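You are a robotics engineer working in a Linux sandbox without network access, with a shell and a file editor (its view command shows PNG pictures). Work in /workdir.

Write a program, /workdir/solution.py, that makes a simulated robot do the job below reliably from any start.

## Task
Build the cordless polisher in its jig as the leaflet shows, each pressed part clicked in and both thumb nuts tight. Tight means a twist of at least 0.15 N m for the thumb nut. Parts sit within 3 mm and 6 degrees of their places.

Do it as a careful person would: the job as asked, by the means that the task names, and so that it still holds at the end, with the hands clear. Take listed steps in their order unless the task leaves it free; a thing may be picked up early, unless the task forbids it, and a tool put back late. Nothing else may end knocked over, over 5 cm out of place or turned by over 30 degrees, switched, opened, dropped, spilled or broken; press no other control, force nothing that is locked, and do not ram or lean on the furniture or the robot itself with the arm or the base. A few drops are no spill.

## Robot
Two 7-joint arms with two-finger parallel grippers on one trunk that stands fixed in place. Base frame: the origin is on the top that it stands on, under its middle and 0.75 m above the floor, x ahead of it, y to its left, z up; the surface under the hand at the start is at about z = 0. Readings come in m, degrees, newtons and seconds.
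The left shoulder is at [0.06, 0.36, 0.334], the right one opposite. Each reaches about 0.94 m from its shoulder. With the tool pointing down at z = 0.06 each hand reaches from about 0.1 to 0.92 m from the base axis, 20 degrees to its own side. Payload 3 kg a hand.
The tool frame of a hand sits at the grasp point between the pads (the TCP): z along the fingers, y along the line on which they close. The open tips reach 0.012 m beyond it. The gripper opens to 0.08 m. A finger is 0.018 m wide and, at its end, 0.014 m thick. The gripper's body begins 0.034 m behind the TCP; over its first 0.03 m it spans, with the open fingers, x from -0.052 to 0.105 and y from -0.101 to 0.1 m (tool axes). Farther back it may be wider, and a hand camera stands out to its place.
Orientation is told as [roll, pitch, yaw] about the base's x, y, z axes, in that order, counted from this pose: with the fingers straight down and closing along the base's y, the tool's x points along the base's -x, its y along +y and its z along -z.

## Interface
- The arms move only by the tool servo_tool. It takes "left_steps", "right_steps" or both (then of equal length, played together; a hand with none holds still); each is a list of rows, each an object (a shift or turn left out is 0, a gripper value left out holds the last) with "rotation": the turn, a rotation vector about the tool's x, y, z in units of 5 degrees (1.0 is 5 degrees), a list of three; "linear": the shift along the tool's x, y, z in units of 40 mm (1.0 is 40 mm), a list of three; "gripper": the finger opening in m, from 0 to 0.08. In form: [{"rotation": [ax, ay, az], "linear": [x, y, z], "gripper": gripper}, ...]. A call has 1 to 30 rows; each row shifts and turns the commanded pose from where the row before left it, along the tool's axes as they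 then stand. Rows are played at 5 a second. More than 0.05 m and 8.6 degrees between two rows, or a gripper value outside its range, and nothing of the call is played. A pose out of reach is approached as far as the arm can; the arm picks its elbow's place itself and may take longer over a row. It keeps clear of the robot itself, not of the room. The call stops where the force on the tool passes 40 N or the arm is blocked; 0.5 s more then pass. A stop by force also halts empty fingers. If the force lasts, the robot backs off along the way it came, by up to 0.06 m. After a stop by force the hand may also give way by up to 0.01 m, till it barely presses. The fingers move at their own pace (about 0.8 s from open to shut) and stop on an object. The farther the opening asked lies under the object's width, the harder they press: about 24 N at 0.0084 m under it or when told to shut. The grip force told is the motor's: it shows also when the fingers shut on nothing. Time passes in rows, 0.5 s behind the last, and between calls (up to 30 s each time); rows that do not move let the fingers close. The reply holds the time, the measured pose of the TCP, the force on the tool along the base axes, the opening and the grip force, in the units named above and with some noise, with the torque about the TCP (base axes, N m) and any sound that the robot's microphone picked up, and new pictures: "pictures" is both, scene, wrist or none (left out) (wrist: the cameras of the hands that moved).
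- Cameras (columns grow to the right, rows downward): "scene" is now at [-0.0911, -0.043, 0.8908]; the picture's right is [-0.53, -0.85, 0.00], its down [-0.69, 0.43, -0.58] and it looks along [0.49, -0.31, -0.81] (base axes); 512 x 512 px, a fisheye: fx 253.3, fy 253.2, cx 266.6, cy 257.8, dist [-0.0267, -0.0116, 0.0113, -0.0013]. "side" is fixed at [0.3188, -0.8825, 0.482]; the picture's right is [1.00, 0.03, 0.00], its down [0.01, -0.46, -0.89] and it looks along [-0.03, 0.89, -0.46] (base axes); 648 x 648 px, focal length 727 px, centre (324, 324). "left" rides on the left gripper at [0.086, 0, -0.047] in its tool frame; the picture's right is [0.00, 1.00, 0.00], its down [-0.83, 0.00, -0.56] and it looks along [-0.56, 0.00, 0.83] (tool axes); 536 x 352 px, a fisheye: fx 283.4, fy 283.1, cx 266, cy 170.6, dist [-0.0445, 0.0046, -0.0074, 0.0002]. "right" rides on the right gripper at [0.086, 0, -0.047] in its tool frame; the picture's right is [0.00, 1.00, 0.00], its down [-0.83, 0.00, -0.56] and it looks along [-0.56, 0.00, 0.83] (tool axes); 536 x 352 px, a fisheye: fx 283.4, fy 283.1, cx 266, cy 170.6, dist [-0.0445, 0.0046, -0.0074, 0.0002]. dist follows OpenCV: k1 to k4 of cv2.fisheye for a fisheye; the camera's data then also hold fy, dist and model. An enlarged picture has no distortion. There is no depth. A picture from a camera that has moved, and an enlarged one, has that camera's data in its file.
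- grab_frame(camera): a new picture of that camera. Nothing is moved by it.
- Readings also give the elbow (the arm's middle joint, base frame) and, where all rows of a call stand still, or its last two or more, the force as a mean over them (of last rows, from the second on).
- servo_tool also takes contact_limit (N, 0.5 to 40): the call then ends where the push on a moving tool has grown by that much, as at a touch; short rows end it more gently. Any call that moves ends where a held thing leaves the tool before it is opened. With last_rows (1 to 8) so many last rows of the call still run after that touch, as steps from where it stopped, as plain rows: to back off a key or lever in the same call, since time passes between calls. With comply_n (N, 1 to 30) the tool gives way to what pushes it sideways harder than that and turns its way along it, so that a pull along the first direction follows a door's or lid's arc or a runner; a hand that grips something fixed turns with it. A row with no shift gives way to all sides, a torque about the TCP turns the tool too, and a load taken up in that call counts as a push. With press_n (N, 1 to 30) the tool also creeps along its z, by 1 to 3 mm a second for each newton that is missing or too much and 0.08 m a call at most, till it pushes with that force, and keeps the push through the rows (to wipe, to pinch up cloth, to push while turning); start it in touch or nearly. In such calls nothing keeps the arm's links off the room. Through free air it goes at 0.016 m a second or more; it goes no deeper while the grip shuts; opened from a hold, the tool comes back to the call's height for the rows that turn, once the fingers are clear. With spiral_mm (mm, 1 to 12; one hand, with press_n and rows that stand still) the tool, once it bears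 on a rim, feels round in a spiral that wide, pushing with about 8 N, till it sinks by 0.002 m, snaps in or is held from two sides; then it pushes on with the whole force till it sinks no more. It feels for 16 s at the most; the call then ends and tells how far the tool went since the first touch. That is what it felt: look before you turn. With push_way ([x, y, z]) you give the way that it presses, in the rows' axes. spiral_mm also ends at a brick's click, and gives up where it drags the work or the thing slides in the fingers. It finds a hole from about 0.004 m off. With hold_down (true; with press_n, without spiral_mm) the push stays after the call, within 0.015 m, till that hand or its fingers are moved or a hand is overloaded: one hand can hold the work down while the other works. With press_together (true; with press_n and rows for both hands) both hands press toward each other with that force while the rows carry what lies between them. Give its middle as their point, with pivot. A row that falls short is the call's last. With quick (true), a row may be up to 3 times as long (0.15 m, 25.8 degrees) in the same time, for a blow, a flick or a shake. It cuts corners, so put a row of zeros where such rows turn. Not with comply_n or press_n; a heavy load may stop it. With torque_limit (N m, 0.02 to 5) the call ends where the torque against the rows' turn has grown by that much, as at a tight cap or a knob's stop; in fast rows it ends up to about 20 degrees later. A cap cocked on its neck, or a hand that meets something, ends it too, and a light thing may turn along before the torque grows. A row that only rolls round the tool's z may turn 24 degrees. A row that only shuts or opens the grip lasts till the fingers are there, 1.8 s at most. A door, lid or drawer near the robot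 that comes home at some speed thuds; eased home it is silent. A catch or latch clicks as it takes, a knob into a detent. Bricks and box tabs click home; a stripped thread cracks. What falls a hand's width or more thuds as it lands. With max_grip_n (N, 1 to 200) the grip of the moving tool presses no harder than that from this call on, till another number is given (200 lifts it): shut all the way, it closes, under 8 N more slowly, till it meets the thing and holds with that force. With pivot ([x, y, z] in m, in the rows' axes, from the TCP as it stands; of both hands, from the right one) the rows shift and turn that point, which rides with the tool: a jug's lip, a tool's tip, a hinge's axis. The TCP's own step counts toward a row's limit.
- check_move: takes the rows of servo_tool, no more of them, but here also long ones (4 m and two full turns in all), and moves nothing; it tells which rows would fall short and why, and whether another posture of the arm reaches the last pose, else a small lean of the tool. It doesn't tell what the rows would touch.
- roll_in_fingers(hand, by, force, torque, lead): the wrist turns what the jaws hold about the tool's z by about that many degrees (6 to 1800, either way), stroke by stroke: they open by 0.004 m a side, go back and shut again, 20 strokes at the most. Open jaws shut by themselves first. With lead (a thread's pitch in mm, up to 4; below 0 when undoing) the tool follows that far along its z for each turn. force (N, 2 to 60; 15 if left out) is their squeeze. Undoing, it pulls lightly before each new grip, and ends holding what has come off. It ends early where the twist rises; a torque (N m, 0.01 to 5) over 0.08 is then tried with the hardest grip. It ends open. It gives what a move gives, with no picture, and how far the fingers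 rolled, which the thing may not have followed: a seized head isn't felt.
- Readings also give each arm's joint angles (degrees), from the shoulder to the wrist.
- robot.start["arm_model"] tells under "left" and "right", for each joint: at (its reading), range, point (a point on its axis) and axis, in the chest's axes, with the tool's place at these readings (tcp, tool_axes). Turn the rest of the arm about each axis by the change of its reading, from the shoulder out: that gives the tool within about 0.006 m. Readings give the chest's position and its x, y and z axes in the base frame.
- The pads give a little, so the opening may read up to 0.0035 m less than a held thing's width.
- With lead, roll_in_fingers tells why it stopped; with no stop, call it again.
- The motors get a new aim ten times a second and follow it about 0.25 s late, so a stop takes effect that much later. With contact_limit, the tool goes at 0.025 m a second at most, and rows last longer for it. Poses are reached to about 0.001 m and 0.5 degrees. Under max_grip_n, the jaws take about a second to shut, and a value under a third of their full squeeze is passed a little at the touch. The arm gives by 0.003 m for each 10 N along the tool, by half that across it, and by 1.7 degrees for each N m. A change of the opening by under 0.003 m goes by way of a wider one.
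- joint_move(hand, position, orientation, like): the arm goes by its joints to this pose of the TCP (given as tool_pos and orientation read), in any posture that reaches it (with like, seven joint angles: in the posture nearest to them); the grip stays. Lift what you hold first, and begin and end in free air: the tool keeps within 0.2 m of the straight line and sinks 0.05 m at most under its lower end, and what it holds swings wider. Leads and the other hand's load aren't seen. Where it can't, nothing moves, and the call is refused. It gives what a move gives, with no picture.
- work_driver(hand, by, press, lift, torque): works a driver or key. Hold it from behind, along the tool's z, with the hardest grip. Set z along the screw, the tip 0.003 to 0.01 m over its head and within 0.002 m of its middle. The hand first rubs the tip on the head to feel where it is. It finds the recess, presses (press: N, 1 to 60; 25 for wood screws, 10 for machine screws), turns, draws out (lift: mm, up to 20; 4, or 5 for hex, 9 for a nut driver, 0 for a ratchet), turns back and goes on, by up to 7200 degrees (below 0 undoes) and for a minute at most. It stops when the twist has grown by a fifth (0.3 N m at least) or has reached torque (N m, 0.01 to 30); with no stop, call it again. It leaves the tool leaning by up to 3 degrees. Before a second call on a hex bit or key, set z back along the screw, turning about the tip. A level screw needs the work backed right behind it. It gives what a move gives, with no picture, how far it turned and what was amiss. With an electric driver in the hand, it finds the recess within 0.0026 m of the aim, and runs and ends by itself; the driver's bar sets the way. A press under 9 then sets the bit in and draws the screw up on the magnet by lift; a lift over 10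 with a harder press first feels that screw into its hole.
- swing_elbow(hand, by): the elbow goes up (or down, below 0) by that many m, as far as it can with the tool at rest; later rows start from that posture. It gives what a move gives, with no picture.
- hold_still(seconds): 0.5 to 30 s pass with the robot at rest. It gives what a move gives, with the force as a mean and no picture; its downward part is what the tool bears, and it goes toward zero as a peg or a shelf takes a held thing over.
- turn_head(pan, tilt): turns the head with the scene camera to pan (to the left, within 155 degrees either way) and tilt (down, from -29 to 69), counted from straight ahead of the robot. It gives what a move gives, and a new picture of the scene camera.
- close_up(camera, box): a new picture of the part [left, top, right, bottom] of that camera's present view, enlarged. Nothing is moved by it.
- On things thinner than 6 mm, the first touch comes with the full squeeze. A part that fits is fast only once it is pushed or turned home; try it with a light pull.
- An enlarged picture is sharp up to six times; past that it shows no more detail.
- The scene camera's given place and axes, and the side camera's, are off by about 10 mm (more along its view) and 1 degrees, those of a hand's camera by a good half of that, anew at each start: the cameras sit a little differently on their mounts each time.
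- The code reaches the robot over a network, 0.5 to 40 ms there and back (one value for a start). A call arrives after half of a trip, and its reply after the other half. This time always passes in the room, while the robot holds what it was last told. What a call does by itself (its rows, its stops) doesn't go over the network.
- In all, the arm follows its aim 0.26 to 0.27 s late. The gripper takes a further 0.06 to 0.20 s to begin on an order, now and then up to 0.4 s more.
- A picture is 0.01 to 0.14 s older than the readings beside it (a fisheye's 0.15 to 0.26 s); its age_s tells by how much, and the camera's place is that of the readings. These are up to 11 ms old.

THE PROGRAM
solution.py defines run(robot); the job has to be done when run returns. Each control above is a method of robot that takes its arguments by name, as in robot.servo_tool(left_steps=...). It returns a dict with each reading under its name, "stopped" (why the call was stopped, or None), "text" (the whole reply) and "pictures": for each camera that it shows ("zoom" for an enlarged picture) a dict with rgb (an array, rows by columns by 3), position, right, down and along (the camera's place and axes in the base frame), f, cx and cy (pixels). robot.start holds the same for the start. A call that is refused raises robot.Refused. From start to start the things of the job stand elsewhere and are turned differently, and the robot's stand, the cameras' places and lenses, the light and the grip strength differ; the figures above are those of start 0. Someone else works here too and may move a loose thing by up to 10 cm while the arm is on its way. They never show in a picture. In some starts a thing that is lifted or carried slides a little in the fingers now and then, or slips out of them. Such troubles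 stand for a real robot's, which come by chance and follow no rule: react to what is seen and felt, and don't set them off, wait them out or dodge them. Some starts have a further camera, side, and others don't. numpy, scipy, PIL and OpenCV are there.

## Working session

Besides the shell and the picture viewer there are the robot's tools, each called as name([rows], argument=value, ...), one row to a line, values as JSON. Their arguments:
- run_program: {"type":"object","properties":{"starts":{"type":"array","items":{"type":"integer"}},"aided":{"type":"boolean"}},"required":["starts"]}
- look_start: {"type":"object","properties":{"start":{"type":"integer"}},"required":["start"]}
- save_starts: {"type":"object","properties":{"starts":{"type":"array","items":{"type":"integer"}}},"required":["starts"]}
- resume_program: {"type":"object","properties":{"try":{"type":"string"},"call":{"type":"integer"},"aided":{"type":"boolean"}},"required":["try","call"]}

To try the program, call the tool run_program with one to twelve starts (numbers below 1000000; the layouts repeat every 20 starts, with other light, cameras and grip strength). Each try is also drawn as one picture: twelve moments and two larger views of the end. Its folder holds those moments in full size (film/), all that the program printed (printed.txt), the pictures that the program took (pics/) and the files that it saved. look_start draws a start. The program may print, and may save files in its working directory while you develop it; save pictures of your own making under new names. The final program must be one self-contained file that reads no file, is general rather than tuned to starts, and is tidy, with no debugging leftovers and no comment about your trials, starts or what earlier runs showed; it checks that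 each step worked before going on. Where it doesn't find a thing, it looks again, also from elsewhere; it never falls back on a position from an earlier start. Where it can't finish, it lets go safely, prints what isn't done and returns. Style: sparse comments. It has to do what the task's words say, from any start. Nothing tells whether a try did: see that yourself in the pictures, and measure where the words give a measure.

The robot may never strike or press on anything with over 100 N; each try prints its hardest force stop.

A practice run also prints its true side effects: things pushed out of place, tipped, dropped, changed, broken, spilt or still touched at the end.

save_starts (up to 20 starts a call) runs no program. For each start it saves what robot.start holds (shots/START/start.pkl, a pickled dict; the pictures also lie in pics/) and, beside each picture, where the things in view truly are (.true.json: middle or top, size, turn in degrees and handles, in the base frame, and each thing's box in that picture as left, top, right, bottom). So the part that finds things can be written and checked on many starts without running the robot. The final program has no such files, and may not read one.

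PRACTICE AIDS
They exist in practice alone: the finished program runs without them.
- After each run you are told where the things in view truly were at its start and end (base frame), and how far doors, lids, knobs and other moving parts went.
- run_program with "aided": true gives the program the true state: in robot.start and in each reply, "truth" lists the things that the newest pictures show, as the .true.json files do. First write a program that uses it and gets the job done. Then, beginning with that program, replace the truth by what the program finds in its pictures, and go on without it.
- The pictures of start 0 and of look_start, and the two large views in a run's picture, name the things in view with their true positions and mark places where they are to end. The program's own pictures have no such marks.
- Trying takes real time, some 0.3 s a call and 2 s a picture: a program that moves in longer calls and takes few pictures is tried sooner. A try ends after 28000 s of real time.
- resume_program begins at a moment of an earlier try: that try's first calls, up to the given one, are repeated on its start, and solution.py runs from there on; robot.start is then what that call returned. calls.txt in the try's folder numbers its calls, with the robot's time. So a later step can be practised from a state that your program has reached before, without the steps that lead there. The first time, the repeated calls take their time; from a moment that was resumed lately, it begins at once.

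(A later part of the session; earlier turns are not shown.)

```bash
cd /workdir; sed -n '/== spindle bush/,/== motor/p' runs/025_start18/log.txt | cut -c1-220; sed -n '/== balance ring/,$p' runs/025_start18/log.txt | cut -c1-220; ls runs/025_start18 runs/025_start18/film
```

```text
 187 == spindle bush call 104
 188    pin 0.88 [0.73 0.3 ] [272.8   80.41]
 188    plan 150.0 0 0 32.0 tried 0 room 6.7
 192    inspect [(0.99, '[226.72 215.02   6.2 ] 0.00', 'TRUE-off [ 0.28 -0.02 -0.1 ] yaw -90.0 tilt 0')] [0.99 0.11]
 197    settle 5 [-0.7   0.06  0.2 ]
 200    grip [ 0.98 -0.72  0.4 ] gap 0.0 20.5
 200 TROUBLE the fingers did not close on the spindle bush
 208    hunt 0.92 [272.34 151.     6.2 ] 0.00 tilt 0.0 TRUE-off [-0.34  0.   -0.1 ] yaw -65.0 tilt 0
 214    pin 0.87 [0.57 0.34] [272.64  80.45]
 214    plan 135.0 0 0 32.0 tried 0 room 4.0
 217    inspect [(0.97, '[272.3  151.04   6.2 ] 0.00', 'TRUE-off [-0.3  -0.04 -0.1 ] yaw -65.0 tilt 0')] [0.97 0.31]
 220    settle 1 [-0.37  0.34  0.1 ]
 222    grip [-1.4  -0.24  1.2 ] gap 16.5 25.8
 222    carry [42, 45, 72, 72, 96, 98, 98]
 226    hold 0.82 [-0.29  0.3  -0.44] TRUE-off [ 0.48 -0.55  0.6 ] yaw -117.0 tilt 1
 230    settle 4 [0.26 0.1  0.1 ]
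 232    entry -2.0 False [-0.1  0.4  0.9]
 235    *** heard: pop call 145
 236    *** heard: snap call 146
 236    seat -1.2 [0.4 0.5 1.8] [0.34 0.33]
 240    placed 0.83 [0.53 0.13] 0.00 app 1.00 TRUE-off [ 0.93 -0.11 -0.4 ] yaw -116.0 tilt 0
 243    settle 1 [-0.57  0.15  0.3 ]
 246    tamp spindle 10 0.0 [-0.9 -0.8  0.9]
 246 == motor call 154
 745 == balance ring call 473
 756    pin 0.86 [-0.36  0.05] [272.41  80.34]
 756    plan 150.0 0 0 46.0 tried 3 room 100.0
 762    inspect [(0.95, '[226.83 354.97   6.2 ] 0.00', 'TRUE-off [ 0.17  0.03 -0.2 ] yaw -90.0 tilt 0')] [0.95 0.28]
 764    settle 1 [ 0.06  0.18 -1.2 ]
 767    grip [ 1.07 -1.47 -2.9 ] gap 30.4 26.0
 767    carry [35, 35, 35, 35, 35, 35, 35, 35, 47, 47, 47, 68, 92, 94, 94]
 772    hold 0.94 [-0.31  0.26 -0.26] TRUE-off [-0.01  0.15  0.1 ] yaw -151.0 tilt 0
 774    settle 0 [-0.13 -0.13 -0.6 ]
 775    entry -0.2 True [-0.4 -0.7  1.2]
 781    *** heard: pop call 495
 781    SPIRAL [ -2.    0.7 -25.3]
 782    seat -0.3 [ 0.  -1.1  5.4] [0.2  0.53]
 786    placed 0.96 [-0.44  0.81] 0.00 app 1.00 TRUE-off [-0.77  0.71 -0.2 ] yaw -152.0 tilt 0
 790    settle 2 [-0.43 -0.49  0.2 ]
 792    *** heard: snap call 504
 792    tamp spindle 10 -0.2 [0.4 0.2 0.1]
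 795    settle 1 [-0.27 -0.18 -0.7 ]
 798    tamp wheel 10 -0.2 [-0.8  0.2  0.9]
 802    settle 2 [ 0.01 -0.91  0.9 ]
 804    tamp button 10 -0.3 [ 0.1 -0.3  2.2]
 805 == backing plate call 514
 818    pin 0.8 [-0.31  0.14] [272.46  80.43]
 818    plan -135.0 -8 0 64.0 tried 15 room 23.9
 824    inspect [(0.94, '[ 229.77 -344.83    6.2 ] 0.00', 'TRUE-off [ 0.23 -0.17  0.3 ] yaw -90.0 tilt 0')] [0.94 0.13]
 828    settle 3 [-0.31 -0.45  0.33]
 831    grip [0.43 0.13 0.97] gap 48.8 25.7
 831    carry [44, 44, 44, 44, 44, 44, 44, 80, 92, 92, 92, 89, 86, 92, 92, 92, 92, 92, 92, 92, 104, 104, 104]
 838    hold 0.93 [ 0.01 -0.15 -0.4 ] TRUE-off [ 0.24  0.16 -0.3 ] yaw -46.0 tilt 0
 841    settle 3 [-0.44 -0.18  0.4 ]
 843    *** heard: pop call 552
 843    entry -4.6 False [-0.1 -0.2  0.9]
 846    *** heard: snap call 554
 846    seat 0.1 [ 0.6 -0.6 -0.3] [ 0.   -0.22]
 850    placed 0.9 [-0.39 -0.39] 0.00 app 1.00 TRUE-off [ 0.23 -0.29  0.3 ] yaw -46.0 tilt 0
 853    settle 2 [0.51 0.27 0.9 ]
 856    STOP servo_tool stopped in row 11 (left hand): the force on the tool passed its limit at 105 N (the readings are from after the stop); the commanded pose is now the measured one
 856    tamp plate 10 -0.1 [-0.7  0.2  1.8]
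 860    settle 2 [-0.58  0.06  0.9 ]
 863    tamp wheel 10 -0.1 [-0.7  1.   1.7]
 865    settle 1 [0.31 0.39 0.2 ]
 868    tamp button 10 -0.4 [ 0.2 -0.1  2.5]
 869 == polishing pad call 572
 876    pin 0.83 [-0.03 -0.17] [272.74  80.12]
 876    plan -150.0 -16 0 70.0 tried 38 room 100.0
 882    inspect [(0.94, '[ 230.18 -429.78    6.2 ] 0.00', 'TRUE-off [-0.18 -0.22 -0.35] yaw -90.0 tilt 0')] [0.94 0.25]
 885    settle 2 [-0.17  0.36 -0.59]
 889    grip [-1.18 -0.82  0.49] gap 53.6 25.7
 889    carry [51, 51, 51, 51, 51, 51, 51, 51, 51, 54, 60, 90, 102, 102, 102, 102, 96, 105, 105, 105, 102, 102, 105, 123, 129, 129, 129]
 897    hold 0.87 [-0.41 -0.34 -0.7 ] TRUE-off [ 0.05 -0.28  0.64] yaw -32.0 tilt 1
 898    settle 0 [ 0.22 -0.03 -1.1 ]
 900    entry -4.1 False [-0.5 -0.1 -0.7]
 901    *** heard: snap call 629
 901    seat -0.5 [ 0.  -0.2  5.7] [-0.26  0.41]
 905    placed 0.8 [-0.99  0.32] 0.00 app 1.00 TRUE-off [-0.77 -0.29 -0.35] yaw -31.0 tilt 0
 908    settle 1 [ 0.49 -0.31 -1.2 ]
 910    tamp pad 10 -0.0 [1.  0.1 1.6]
 914    settle 1 [-0.13  0.29 -0.6 ]
 916    tamp wheel 10 -0.1 [-0.4  0.   0.3]
 919    settle 1 [-0.25  0.04 -0.2 ]
 922    tamp button 10 -0.3 [0.3 0.9 1.5]
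runs/025_start18:
calls.txt
film
film.png
log.txt
pics
printed.txt
solution.py
states.pkl
views.pkl

runs/025_start18/film:
00_0s.png
01_35s.png
02_72s.png
03_116s.png
04_168s.png
05_232s.png
06_287s.png
07_399s.png
08_551s.png
09_719s.png
10_798s.png
11_925s.png
```

```bash
cd /workdir; for k in 20 23 24; do echo == $k; sed -n '/== backing plate/,$p' runs/025_start$k/log.txt | cut -c1-200; done
```

```text
== 20
 836 == backing plate call 540
 850    pin 0.81 [0.18 0.32] [272.51  79.5 ]
 850    plan -210.0 0 0 64.0 tried 11 room 12.1
 857    inspect [(0.91, '[ 229.7  -345.14    6.2 ] 0.00', 'TRUE-off [0.3  0.14 0.3 ] yaw -90.0 tilt 0')] [0.91 0.13]
 862    settle 5 [-0.14  0.43 -0.9 ]
 866    grip [ 0.1  -0.06 -0.9 ] gap 48.3 31.8
 866    carry [41, 41, 41, 41, 41, 41, 65, 86, 86, 86, 86, 86, 86, 86, 86, 86, 86, 86, 86, 86, 98, 101, 101]
 873    hold 0.87 [ 0.06 -0.19  0.  ] TRUE-off [ 0.2 -0.2  0.2] yaw 30.0 tilt 1
 876    settle 2 [-0.12  0.35  0.4 ]
 878    *** heard: pop call 575
 878    entry -3.9 False [-0.5 -0.6 -0.7]
 880    *** heard: snap call 577
 880    seat 1.3 [-0.6  0.2  2.2] [-0.65 -0.31]
 885    settle 1 [0.09 0.16 0.5 ]
 888    tamp plate 8 0.2 [-0.4 -0.8  4.1]
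 891    settle 2 [-0.66 -0.32  0.1 ]
 894    tamp plate 10 0.1 [0.5 0.9 6. ]
 899    settle 4 [ 0.21 -0.32  1.1 ]
 902    tamp wheel 10 0.1 [ 0.8  0.3 -0.6]
 905    settle 2 [ 0.33 -0.24 -0.  ]
 908    tamp button 10 -0.2 [-0.5 -0.1  2. ]
 909 == polishing pad call 600
 915    pin 0.93 [ 0.09 -1.55] [272.42  77.64]
 915    plan -150.0 -16 0 70.0 tried 38 room 100.0
 921    inspect [(0.93, '[ 230.16 -429.86    6.2 ] 0.00', 'TRUE-off [-0.16 -0.14 -0.35] yaw -90.0 tilt 0')] [0.93 0.24]
 924    settle 1 [ 0.27 -0.13  0.6 ]
 927    grip [ 0.94  0.86 -1.21] gap 53.7 32.1
 927    carry [50, 50, 50, 50, 50, 50, 50, 50, 50, 56, 59, 89, 101, 101, 101, 101, 95, 101, 101, 101, 101, 101, 101, 122, 128, 128, 128]
 935    hold 0.91 [ 0.51 -0.14 -0.55] TRUE-off [ 0.09  0.65 -0.45] yaw -31.0 tilt 0
 937    settle 1 [-0.02 -0.02  0.1 ]
 939    entry -0.1 True [0.1 0.3 2.2]
 942    *** heard: snap call 657
 942    STOP servo_tool stopped in row 5 (left hand): the force on the tool passed its limit at 40 N (the readings are from after the stop); the commanded pose is now the measured one
 942    SPIRAL [-0.8 -1.2 -6.2]
 943    seat -0.5 [-0.8  0.5  4.9] [ 1.41 -0.08]
 947    placed 0.89 [0.37 0.28] 0.00 app 1.00 TRUE-off [ 0.67 -0.18 -0.35] yaw -30.0 tilt 0
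 950    settle 2 [-0.59 -0.4   0.5 ]
 953    tamp pad 10 -0.1 [0.  0.6 0.6]
 956    settle 1 [ 0.51 -0.68 -0.1 ]
 959    tamp wheel 10 -0.1 [0.3 0.  0.5]
 962    settle 1 [ 0.23  0.56 -0.8 ]
 965    tamp button 10 -0.3 [ 0.1 -0.1  2. ]
== 23
 780 == backing plate call 486
 795    pin 0.82 [-0.9   0.02] [271.64  79.96]
 795    plan -135.0 -8 0 64.0 tried 15 room 24.2
 800    inspect [(0.94, '[ 230.16 -344.89    6.3 ] 0.00', 'TRUE-off [-0.16 -0.11  0.2 ] yaw -90.0 tilt 0')] [0.94 0.17]
 802    settle 1 [ 0.49  0.32 -0.66]
 806    grip [-0.36 -2.41  0.27] gap 49.0 25.9
 806    carry [43, 43, 43, 43, 46, 46, 46, 79, 91, 91, 91, 88, 88, 91, 91, 91, 91, 91, 91, 91, 103, 103, 103]
 813    hold 0.95 [ 0.06 -0.06 -0.2 ] TRUE-off [-0.67 -0.77 -0.61] yaw -45.0 tilt 0
 815    settle 1 [-0.14 -0.17 -0.2 ]
 817    *** heard: pop call 520
 817    entry -1.0 True [0.1 0.3 0.9]
 819    *** heard: snap call 521
 819    STOP servo_tool stopped in row 5 (left hand): the force on the tool passed its limit at 40 N (the readings are from after the stop); the commanded pose is now the measured one
 819    SPIRAL [ -0.8  -1.2 -11.2]
 820    seat 0.0 [-0.7 -0.2  1.5] [ 0.11 -0.8 ]
 824    placed 0.88 [-1.03  0.1 ] 0.00 app 1.00 TRUE-off [-0.54  0.06  0.2 ] yaw -45.0 tilt 0
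 829    settle 4 [0.06 0.14 0.4 ]
 832    tamp plate 10 -0.2 [-0.9  0.5  8. ]
 835    settle 1 [ 0.49 -0.02 -0.4 ]
 838    tamp wheel 10 -0.1 [-0.1  0.2  1.6]
 841    settle 2 [-0.37  0.1  -0.3 ]
 844    tamp button 10 -0.6 [-0.4 -1.   2. ]
 845 == polishing pad call 542
 851    pin 0.79 [-0.88  0.42] [271.66  80.36]
 851    plan -150.0 -16 0 70.0 tried 38 room 100.0
 857    inspect [(0.94, '[ 230.52 -429.77    6.3 ] 0.00', 'TRUE-off [-0.52 -0.23 -0.45] yaw -90.0 tilt 0')] [0.94 0.27]
 860    settle 2 [-0.38  0.03 -0.69]
 864    grip [ 0.48  0.27 -1.31] gap 53.8 26.6
 864    carry [50, 50, 50, 50, 50, 50, 50, 50, 50, 56, 59, 89, 101, 101, 101, 101, 95, 101, 101, 101, 101, 101, 104, 122, 128, 128, 128]
 872    hold 0.91 [-0.45 -0.08 -0.53] TRUE-off [-0.12 -0.98  0.15] yaw -31.0 tilt 0
 876    settle 4 [ 0.36 -0.12 -0.6 ]
 878    entry -4.0 False [-1.   0.6  0.6]
 879    *** heard: snap call 603
 879    seat -0.5 [-0.1 -0.4 -0.1] [ 0.44 -0.31]
 883    placed 0.91 [-1.43  0.08] 0.00 app 1.00 TRUE-off [-1.54  0.06 -0.45] yaw -31.0 tilt 0
 885    settle 1 [-0.66  0.28  0.3 ]
 888    tamp pad 10 -0.3 [-0.5 -0.2  0.7]
 891    settle 1 [ 0.21  0.32 -0.  ]
 894    tamp wheel 10 -0.2 [0.  0.6 1.1]
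 897    settle 1 [ 0.35 -0.28 -0.1 ]
 900    tamp button 10 -0.3 [0.6 0.4 0.6]
== 24
 735 == backing plate call 449
 748    pin 0.82 [-0.04  0.17] [272.07  79.72]
 748    plan -135.0 -8 0 64.0 tried 15 room 24.2
 754    inspect [(0.94, '[ 230.17 -344.98    6.2 ] 0.00', 'TRUE-off [-0.17 -0.02  0.3 ] yaw -90.0 tilt 0')] [0.93 0.24]
 757    settle 2 [-0.15  0.53 -0.17]
 760    grip [0.13 0.18 0.37] gap 48.8 30.7
 760    carry [44, 44, 44, 44, 47, 47, 47, 80, 92, 92, 92, 89, 86, 92, 92, 92, 92, 92, 92, 92, 104, 104, 104]
 767    hold 0.79 [ 0.05 -0.06 -0.58] TRUE-off [-0.36  0.2  -0.2 ] yaw -45.0 tilt 1
 770    settle 2 [0.37 0.16 0.2 ]
 772    entry -4.1 False [-0.2  0.8  0.9]
 773    *** heard: pop call 486
 774    *** heard: snap call 487
 774    STOP servo_tool stopped in row 5 (left hand): the force on the tool passed its limit at 40 N (the readings are from after the stop); the commanded pose is now the measured one
 774    seat 0.5 [-0.8  0.1  2.5] [ 0.03 -0.04]
 778    placed 0.59 [ 0.44 -0.88] 0.00 app 1.00 TRUE-off [ 0.89 -0.55  1.3 ] yaw -45.0 tilt 0
 780    settle 1 [0.69 0.21 0.4 ]
 783    tamp plate 10 0.1 [-0.6  0.1  0.8]
 785    settle 0 [0.02 0.43 1.7 ]
 788    tamp wheel 10 0.1 [-1.   0.6  1.2]
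 790    settle 0 [-0.42 -0.62 -0.  ]
 792    tamp button 10 -0.2 [-0.1 -0.6  2.1]
 793 == polishing pad call 501
 800    pin 0.98 [ 0.5  -0.03] [272.61  79.52]
 800    plan -150.0 -16 0 70.0 tried 38 room 100.0
 805    inspect [(0.93, '[ 230.36 -429.85    6.2 ] 0.00', 'TRUE-off [-0.36 -0.15 -0.35] yaw -90.0 tilt 0')] [0.93 0.23]
 808    settle 1 [-0.3  -0.22 -0.1 ]
 811    grip [ 0.44 -0.35  0.29] gap 53.7 30.8
 811    carry [51, 51, 51, 51, 51, 51, 51, 51, 51, 54, 60, 90, 102, 102, 102, 102, 96, 102, 102, 102, 102, 102, 105, 123, 129, 129, 129]
 820    hold 0.93 [-0.27 -0.03 -0.57] TRUE-off [-0.31 -0.81  0.05] yaw -30.0 tilt 0
 824    settle 4 [0.47 0.22 0.7 ]
 825    entry -3.7 False [0.9 0.5 0.6]
 827    *** heard: snap call 561
 827    seat 0.0 [0.2 0.  0.4] [-0.21  0.58]
 830    placed 0.85 [-0.42  0.68] 0.00 app 1.00 TRUE-off [-0.11  0.45 -0.35] yaw -30.0 tilt 0
 833    settle 1 [ 0.09  0.2  -0.7 ]
 836    tamp pad 10 -0.1 [-0.8 -0.6  0.2]
 839    settle 1 [0.1  0.43 0.2 ]
 842    tamp wheel 10 -0.2 [ 0.8 -0.2  0.6]
 845    settle 1 [ 0.19  0.1  -0.5 ]
 848    tamp button 10 -0.3 [-0.3  0.4  2.2]
```

```bash
cd /workdir; sed -n '/== motor/,$p' runs/025_start19/log.txt | cut -c1-200 | head -70; for k in 17 20; do echo == $k; sed -n '/== balance ring/,/== backing/p' runs/025_start$k/log.txt | cut -c1-200; done
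```

```text
 226 == motor call 121
 228    housing 0.65 [271.95 -29.73   5.9 ] 90.01
 228    plan 89.1 -8 0 42.0 tried 0 room 11.6
 228    plan 89.1 -16 0 42.0 tried 1 room 10.5
 231    inspect [(0.66, '[227.75 279.88   5.9 ] 89.11', 'TRUE-off [-0.83  0.12  0.2 ] yaw -90.0 tilt 0')] [0.66 0.36]
 234    settle 0 [-0.08 -0.2  -0.69]
 236    grip [ 1.02 -0.18  0.29] gap 27.2 24.7
 236    carry [51, 51, 51, 51, 66, 66, 66, 63, 108, 111, 111, 111, 105, 99]
 242    hold 0.61 [-0.26 -0.37  0.58] TRUE-off [0.03 0.45 0.2 ] yaw -90.0 tilt 0
 242    hold alt 0.86 [ 3.4  -0.07  3.79] 13.7
 242 TROUBLE the motor has turned in the fingers
 242    plan 89.1 -8 0 42.0 tried 0 room 11.7
 242    plan 89.1 -16 0 42.0 tried 1 room 10.1
 242    carry [99, 105, 111, 111, 111, 108, 63, 66, 66, 66, 51, 51, 51, 51]
 252    settle 3 [-0.02  0.3  -0.01]
 263    hunt 0.76 [226.9  279.33   5.61] 89.22 tilt 5.7 TRUE-off [-0.04 -0.37  0.57] yaw -91.0 tilt 0
 275    housing 0.65 [272.01 -29.8    5.9 ] 90.04
 275    plan 89.2 -8 0 43.2 tried 0 room 11.4
 275    plan 89.2 -16 0 43.2 tried 1 room 9.6
 279    settle 0 [ 0.18  0.07 -0.75]
 282    grip [-0.54 -0.07 -0.27] gap 27.5 24.5
 282 TROUBLE the motor has to be set down and taken afresh
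 282    plan 89.1 -16 0 42.0 tried 1 room 10.1
 282    carry [51, 51]
 285    settle 0 [-0.1   0.   -0.76]
 296    hunt 0.71 [227.09 279.85   5.71] 89.38 tilt 5.8 TRUE-off [-0.2  -0.15  0.59] yaw -91.0 tilt 0
 309    housing 0.63 [271.73 -29.62   5.9 ] 90.04
 309    plan 89.4 -8 0 43.2 tried 0 room 11.3
 313    settle 1 [-0.15  0.03  0.5 ]
 317    grip [-0.44  0.07  0.71] gap 27.0 25.5
 317 TROUBLE the motor has to be set down and taken afresh
 317    plan 89.1 -16 0 42.0 tried 1 room 10.1
 317    carry [47, 47]
 319    settle 0 [-0.06  0.    0.01]
 332    hunt 0.76 [227.61 280.86   5.66] 89.34 tilt 5.6 TRUE-off [-0.73 -0.74  0.44] yaw -91.0 tilt 0
 344    housing 0.64 [271.96 -29.64   5.9 ] 90.00
 344    plan 89.3 -8 0 43.2 tried 0 room 11.2
 344    plan 89.3 -16 0 43.2 tried 1 room 11.2
 349    settle 1 [-0.05 -0.23 -1.01]
 351    grip [-1.66  0.15 -0.62] gap 27.2 25.2
 351 TROUBLE the motor has to be set down and taken afresh
 351    plan 89.1 -8 0 42.0 tried 0 room 11.7
 351    plan 89.1 -16 0 42.0 tried 1 room 10.1
 351    carry [50, 50]
 354    settle 0 [-0.04 -0.02 -0.25]
 365    hunt 0.74 [227.77 278.83   5.84] 90.28 tilt 6.2 TRUE-off [ 0.14 -0.2   0.48] yaw -91.0 tilt 0
 377    housing 0.65 [271.97 -29.72   5.9 ] 90.01
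 377    plan 90.3 -8 0 43.2 tried 0 room 11.4
 381    settle 0 [-0.45  0.01 -0.78]
 384    grip [ 0.75  0.03 -0.32] gap 27.3 25.0
 384 TROUBLE the motor has to be set down and taken afresh
 384    plan 89.1 -8 0 42.0 tried 0 room 11.7
 384    plan 89.1 -16 0 42.0 tried 1 room 10.1
 384    carry [46, 46]
 389    settle 3 [ 0.13  0.02 -0.34]
 401    hunt 0.73 [226.76 279.1    5.63] 89.20 tilt 5.7 TRUE-off [ 0.1  -1.13  0.54] yaw -91.0 tilt 0
 414    housing 0.65 [271.92 -29.45   5.9 ] 89.99
 414    plan 89.2 -8 0 43.2 tried 0 room 11.4
 419    settle 1 [ 0.13  0.26 -0.8 ]
 422    grip [-0.49 -0.23 -0.12] gap 27.1 24.8
 422 TROUBLE the motor has to be set down and taken afresh
 422    plan 89.1 -8 0 42.0 tried 0 room 11.7
 422    plan 89.1 -16 0 42.0 tried 1 room 10.1
 422    carry [46, 46, 46]
 428    settle 3 [ 0.25 -0.38  0.24]
 439    hunt 0.71 [227.06 278.66   6.09] 90.07 tilt 6.1 TRUE-off [-0.15 -0.02  0.24] yaw -91.0 tilt 0
 449    housing 0.63 [271.86 -29.6    5.9 ] 90.00
 449    plan 90.1 -8 0 43.2 tried 0 room 11.7
 454    settle 1 [ 0.03 -0.03  0.45]
 457    grip [-0.78  0.11  0.54] gap 27.3 24.8
== 17
 718 == balance ring call 441
 728    pin 0.82 [0.99 0.51] [272.35  80.92]
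 728    plan 135.0 0 0 46.0 tried 1 room 100.0
 735    inspect [(0.92, '[226.45 355.06   5.9 ] 0.00', 'TRUE-off [ 0.55 -0.06  0.1 ] yaw -90.0 tilt 0')] [0.92 0.3 ]
 737 TROUBLE the arm fell short
 751    hunt 0.89 [226.65 355.23   5.93] 0.00 tilt 0.0 TRUE-off [ 0.35 -0.23  0.07] yaw -90.0 tilt 0
 758    pin 0.81 [0.94 0.61] [272.3   81.02]
 758    plan 150.0 0 0 46.0 tried 3 room 100.0
 763    inspect [(0.94, '[226.45 354.98   5.9 ] 0.00', 'TRUE-off [0.55 0.02 0.1 ] yaw -90.0 tilt 0')] [0.94 0.27]
 768    settle 4 [0.2  0.68 0.5 ]
 770    grip [ 0.35 -0.28  1.3 ] gap 30.0 29.0
 770    carry [38, 38, 38, 38, 38, 38, 38, 38, 44, 44, 44, 71, 95, 98, 98]
 776    hold 0.98 [-0.08  0.27 -0.18] TRUE-off [ 0.08 -0.68 -0.2 ] yaw -151.0 tilt 0
 777    settle 0 [ 0.06 -0.08  1.2 ]
 779    entry -0.8 True [ 0.6 -0.9  0.5]
 783    *** heard: pop call 487
 783    SPIRAL [  0.8   0.3 -24.2]
 785    seat 0.3 [ 0.  -1.   0.5] [0.97 0.92]
 788    placed 0.96 [1.47 1.55] 0.00 app 1.00 TRUE-off [1.64 1.59 0.1 ] yaw -158.0 tilt 0
 790    settle 1 [ 0.04 -0.77 -0.4 ]
 794    *** heard: snap call 495
 794    tamp spindle 10 0.4 [ 0.1 -0.4  0.4]
 796    settle 1 [ 0.13 -0.01 -0.3 ]
 799    tamp wheel 10 0.1 [ 0.1 -0.1  0.7]
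 802    settle 1 [ 0.17  0.09 -0.  ]
 805    tamp button 10 -0.3 [-0.6  0.   2.5]
 806 == backing plate call 504
== 20
 752 == balance ring call 477
 764    pin 0.83 [-0.17  0.67] [272.16  79.85]
 764    plan 150.0 0 0 46.0 tried 3 room 100.0
 769 TROUBLE the arm fell short
 781    hunt 0.94 [227.11 354.69   6.76] 0.00 tilt 0.0 TRUE-off [-0.11  0.31 -0.76] yaw -90.0 tilt 0
 788    pin 0.84 [0.12 0.52] [272.45  79.7 ]
 788    plan 150.0 0 0 46.0 tried 3 room 100.0
 793    inspect [(0.95, '[226.81 354.75   6.2 ] 0.00', 'TRUE-off [ 0.19  0.25 -0.2 ] yaw -90.0 tilt 0')] [0.95 0.26]
 796    settle 1 [ 0.1  -0.17  0.6 ]
 799    grip [-0.61  0.95  0.7 ] gap 30.4 31.9
 799    carry [38, 38, 38, 38, 38, 38, 38, 38, 44, 44, 44, 71, 95, 97, 97]
 804    hold 0.97 [ 0.08  0.27 -0.21] TRUE-off [-0.04 -0.62  0.09] yaw -150.0 tilt 0
 808    settle 3 [-0.33 -0.17 -0.3 ]
 810    *** heard: pop call 521
 810    entry -4.3 False [ 0.3  0.  -0.7]
 813    seat 0.0 [-1.  -1.8  6.3] [ 0.45 -0.2 ]
 818    placed 0.95 [0.36 0.21] 0.00 app 1.00 TRUE-off [ 0.67 -0.18 -0.2 ] yaw -150.0 tilt 0
 820    settle 1 [-0.65 -0.48 -0.4 ]
 823    *** heard: snap call 530
 823    tamp spindle 10 -0.0 [ 0.  -0.1  3.1]
 826    settle 2 [0.31 0.1  0.2 ]
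 829    tamp wheel 10 -0.1 [0.3 0.5 0.5]
 832    settle 1 [-0.57  0.3   0.4 ]
 835    tamp button 10 -0.4 [-0.8 -0.7  1.6]
 836 == backing plate call 540
```

View /workdir/runs/025_start15/film.png

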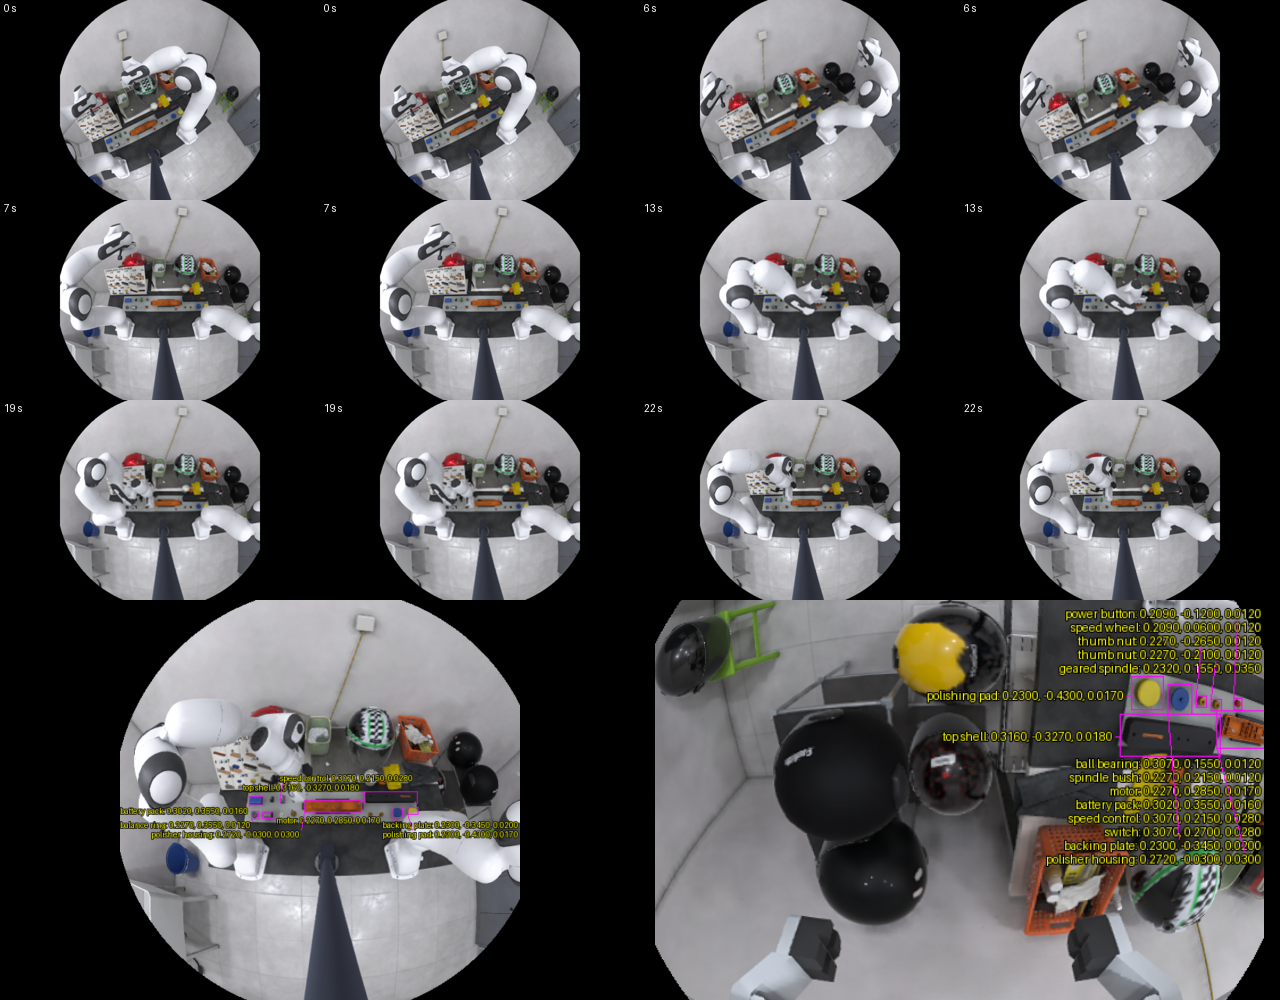

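```bash
cd /workdir; sed -n 1,215p dev/p1_vision.py
```

```text
"""Builds the cordless polisher. Lengths are in mm and angles in degrees, in the base frame."""
import time
from dataclasses import dataclass
from itertools import permutations, product

import cv2
import numpy as np
from scipy.spatial.transform import Rotation as Rot

UP = np.array([0.0, 0.0, 1.0])
DOWN = np.diag([-1.0, 1.0, -1.0])
CAMERA_AT = np.array([86.0, 0.0, -47.0])
CAMERA_AXES = np.array([[0, 1, 0], [-0.8262, 0, -0.5633], [-0.5633, 0, 0.8262]]).T


# ---------------------------------------------------------------- geometry

def rot(axes, angles):
    return Rot.from_euler(axes, angles, degrees=True).as_matrix()


def pose(position, axes=np.eye(3)):
    T = np.eye(4)
    T[:3, :3], T[:3, 3] = axes, position
    return T


def flat(position, yaw=0.0):
    return pose(position, rot('z', yaw))


def apply(T, points):
    return np.asarray(points, float) @ T[:3, :3].T + T[:3, 3]


def moved(T, shift):
    return pose(T[:3, 3] + shift, T[:3, :3])


def at_height(T, z):
    return moved(T, (z - T[2, 3]) * UP)


def tilt(T):
    return np.degrees(np.arccos(np.clip(T[2, 2], -1, 1)))


def heading(T):
    return np.degrees(np.arctan2(T[1, 0], T[0, 0]))


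def nudged(T, x, axes=np.eye(3)):
    turn = Rot.from_rotvec(axes @ np.radians(x[3:6])).as_matrix()
    return pose(T[:3, 3] + axes @ x[:3], turn @ T[:3, :3])


def wrap(angle, period=360):
    return (angle + period / 2) % period - period / 2


def outline(length, width, corner, z, u=0.0):
    """A rounded rectangle, counter-clockwise."""
    a = np.radians(np.linspace(0, 90, 13) + np.arange(0, 360, 90)[:, None])
    mid = np.array([[1, 1], [-1, 1], [-1, -1], [1, -1]]) * [length / 2 - corner, width / 2 - corner]
    x, y = mid[:, :1] + corner * np.cos(a), mid[:, 1:] + corner * np.sin(a)
    return np.c_[x.ravel() + u, y.ravel(), np.full(a.size, float(z))]


def circle(radius, z, u=0.0):
    return outline(2 * radius, 2 * radius, radius, z, u)


def lathe(*profile, u=0.0):
    return np.vstack([circle(r, z, u) for r, z in profile])


def block(length, width, height, corner, fillet):
    levels = [(fillet, 0), (0.3 * fillet, 0.3 * fillet), (0, fillet)]
    levels += [(inset, height - z) for inset, z in levels]
    return np.vstack([outline(length - 2 * i, width - 2 * i, max(corner - i, 0.01), z) for i, z in levels])


def trace(loop, step=None, count=None, measure=None):
    """Evenly spaced points and directions along a closed line."""
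    measure = loop if measure is None else measure
    lengths = np.linalg.norm(np.roll(measure, -1, 0) - measure, axis=1)
    ends = np.cumsum(lengths)
    count = count or max(20, int(ends[-1] / step))
    at = (np.arange(count) + 0.5) * ends[-1] / count
    i = np.searchsorted(ends, at)
    side = (np.roll(loop, -1, 0) - loop)[i]
    points = loop[i] + side * (1 - (ends[i] - at) / lengths[i])[:, None]
    return np.c_[points, side / np.linalg.norm(side, axis=1)[:, None]]


def fill(length, width, z, u=0.0, step=2.0):
    x, y = (np.linspace(-s / 2, s / 2, int(s / step) + 2) for s in (length, width))
    return np.array([[a + u, b, z] for a in x for b in y])


def band(inner, outer, z):
    return np.vstack([trace(circle(r, z), count=24)[:, :3] for r in np.linspace(inner, outer, 3)])


# ---------------------------------------------------------------- what things look like

class Shape:
    """Convex solids give silhouettes, lines are sharp edges, rims and face serve the coarse search."""

    def __init__(self, solids=(), lines=(), rims=(), face=None, colour=None, period=0, tint=None, pin=False):
        self.pin = pin
        self.solids, self.face, self.colour, self.period, self.tint = solids, face, colour, period, tint
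        step = 3.0 if tint is not None else 1.5
        self.lines = np.vstack([trace(line, step) for line in lines] + [np.zeros((0, 6))])
        self.rims = [trace(rim, 1.0) for rim in rims]

    def edges(self, view, T):
        found = [self.lines]
        for solid in self.solids:
            uv = view.project(apply(T, solid))
            hull = cv2.convexHull(uv.astype(np.float32), returnPoints=False)[:, 0]
            count = int(np.clip(np.ptp(solid, axis=0).sum() * 1.3, 40, 200))
            edges = trace(solid[hull], count=count, measure=uv[hull])
            found.append(edges[edges[:, 2] > solid[0, 2] + 0.1] if self.pin else edges)
        return np.vstack(found)


POCKETS = {'motor': (63, 44, 28), 'speed': (0, 18, 36), 'switch': (-27, 16, 24), 'battery': (-78, 68, 38)}
SPINDLE_U, STUD_US = 110.0, (31.0, -124.0)
HOLES = [(SPINDLE_U, 4.6), (STUD_US[0], 3.45), (0.0, 3.45), (-27.0, 3.45), (STUD_US[1], 3.45)]
RIM_Z, FLOOR_Z, LID_Z = 13.0, 4.0, 37.0


def housing_shape():
    """The wall tops of the lower shell; each line has its brighter side on the left."""
    lines = [outline(274.4, 56.4, 13, RIM_Z), outline(267.6, 49.3, 9, RIM_Z - 0.3)[::-1],
             circle(16.5, 10, SPINDLE_U), circle(13.25, 10, SPINDLE_U)[::-1]]
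    for u, length, width in POCKETS.values():
        lines += [outline(length + 5.7, width + 5.7, 0.1, 11, u),
                  outline(length + 0.85, width + 0.85, 0.1, 11, u)[::-1]]
    return Shape(lines=lines, period=360, tint=np.array([1.0, 0.0, -0.4]))


def can(radius, start, end):
    """A lying cylinder with flats above and below."""
    a = np.radians(np.arange(0, 360, 7.5))
    return np.vstack([np.c_[a * 0 + u, radius * np.cos(a), np.clip(11 + radius * np.sin(a), 0.2, 21.8)]
                      for u in (start, end)])


def rod(radius, bottom, top, end_radius, chamfer):
    return lathe((radius, bottom), (radius, top - chamfer), (end_radius, top))


def pin_shape(radius, bottom, top, end_radius, chamfer):
    return Shape([rod(radius, bottom, top, end_radius, chamfer)], [circle(end_radius, top)], pin=True)


HOUSING = housing_shape()
SPINDLE_PIN = pin_shape(4, 50, 62.3, 2.45, 1.3)
STUD_PIN = pin_shape(3, 38, 47.1, 1.95, 2)
STEM_PIN = pin_shape(2.8, 38, 47, 2.1, 0.7)
PLATE_PIN = Shape([lathe((24.9, 65), (24.9, 71.2)), rod(3.9, 71, 77, 2.9, 1)])
HOLE = Shape(rims=[circle(3.7, 24)], face=band(0.5, 2.2, 24), colour='black')
SHAPES = {
    'bearing': Shape([lathe((13, 0), (13, 11.1))], [circle(r, 11.1) for r in (11, 8.7, 6.85)],
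                     [circle(r, 11) for r in (13, 11, 8.8, 6.9)], band(7.5, 12.5, 11), 'grey'),
    'spindle': Shape([rod(4, 15.9, 58, 2.45, 1.3)], [circle(2.45, 58)], [circle(12.6, 16), circle(3.8, 57.5)],
                     band(6, 11, 16), 'brass'),
    'bush': Shape([lathe((9, 0), (9, 11.8))], [circle(4.35, 11.8), circle(9, 11.8)], [circle(9, 12), circle(4.4, 12)],
                  band(5.3, 8.2, 12), 'white'),
    'motor': Shape([can(13.9, -21.7, 21.6), can(13.75, -21.7, -15.5)], [outline(37.1, 17.4, 0.1, 21.8, 3.05)],
                   [outline(37.1, 17.4, 0.1, 21.8, 3.05), outline(6.2, 18, 0.1, 21.8, -18.6)],
                   fill(2.5, 13, 21.8, -18.8), 'black', 360),
    'switch': Shape([block(15.9, 23.8, 19.9, 1, 0.85), rod(2.8, 20, 43, 2.1, 0.7)], [], [outline(16, 24, 0.8, 19.7)],
                    fill(13, 21, 20), 'black', 180),
    'speed': Shape([block(17.9, 35.8, 22, 1.1, 1), rod(2.8, 22, 43, 2.1, 0.7)], [], [outline(18, 36, 0.8, 21.7)],
                   fill(15, 33, 22), 'green', 180),
    'battery': Shape([block(67.6, 37.7, 19.8, 2.9, 2.1)], [], [outline(67.2, 37.2, 2.5, 19.2)],
                     fill(64, 34, 20, step=4), 'blue', 180),
    'lid': Shape([block(274, 56, 24, 12.7, 0.5)], [circle(r, 24, u) for u, r in HOLES], [],
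                 fill(250, 44, 24, step=10), 'black', 360),
    'nut': Shape([rod(9.75, 0, 12.1, 9.25, 0.5)], [circle(3.3, 12.1)], [circle(9.5, 12), circle(3.2, 12)],
                 band(4.2, 8.5, 12), 'brass'),
    'button': Shape([rod(8.4, 0.3, 12.4, 6.8, 1.5)], [circle(6.8, 12.4)], [circle(8.2, 11)], band(1.5, 6.2, 12), 'red'),
    'wheel': Shape([rod(8, 0.2, 11, 7.05, 2.1)], [], [circle(7.5, 10.5)], band(1.5, 6, 11), 'yellow'),
    'ring': Shape([lathe((16, 0), (16, 12))], [circle(4.3, 12), circle(16, 12)], [circle(16, 12), circle(4.3, 12)],
                  band(6, 14.5, 12), 'grey'),
    'plate': Shape([lathe((24.9, 15.1), (24.9, 21.2)), rod(3.9, 21, 27, 2.9, 1)], [], [circle(25, 21)],
                   band(8, 23, 21), 'blue'),
    'pad': Shape([lathe((25.5, 0), (25.5, 8), (27.9, 18.5), (25.1, 22.3))], [circle(25.1, 22.3)], [circle(27.5, 19)],
                 band(5, 24, 22), 'yellow'),
}
HUES = {'red': (0, 14), 'orange': (21, 10), 'brass': (43, 15), 'yellow': (50, 12), 'green': (125, 35),
        'blue': (220, 25)}


def likeness(rgb, colour):
    """How well colours (1 = the mat) match a named colour, from 0 to 1."""
    hue, saturation, value = np.moveaxis(cv2.cvtColor(rgb.astype(np.float32), cv2.COLOR_RGB2HSV), -1, 0)
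    if colour in HUES:
        middle, spread = HUES[colour]
        glare = np.clip((value - 1.25) / 0.15, 0, 1) * (saturation < 0.3)
        tinted = np.clip((saturation - 0.12) / 0.25, 0, 1) * np.clip(2 - abs(wrap(hue - middle)) / spread * 1.3, 0, 1)
        return np.maximum(tinted, 0.45 * glare * (colour == 'brass'))
    plain = np.clip((0.42 - saturation * np.minimum(1, value / 0.4)) / 0.2, 0, 1)
    if colour == 'black':
        return plain * np.clip((0.85 - value) / 0.3, 0, 1)
    return plain * np.clip((value - 0.6) / 0.4, 0, 1) if colour == 'white' else plain


# ---------------------------------------------------------------- pictures

def sample(image, uv):
    uv = np.clip(uv, -5, 5000).astype(np.float32)
```

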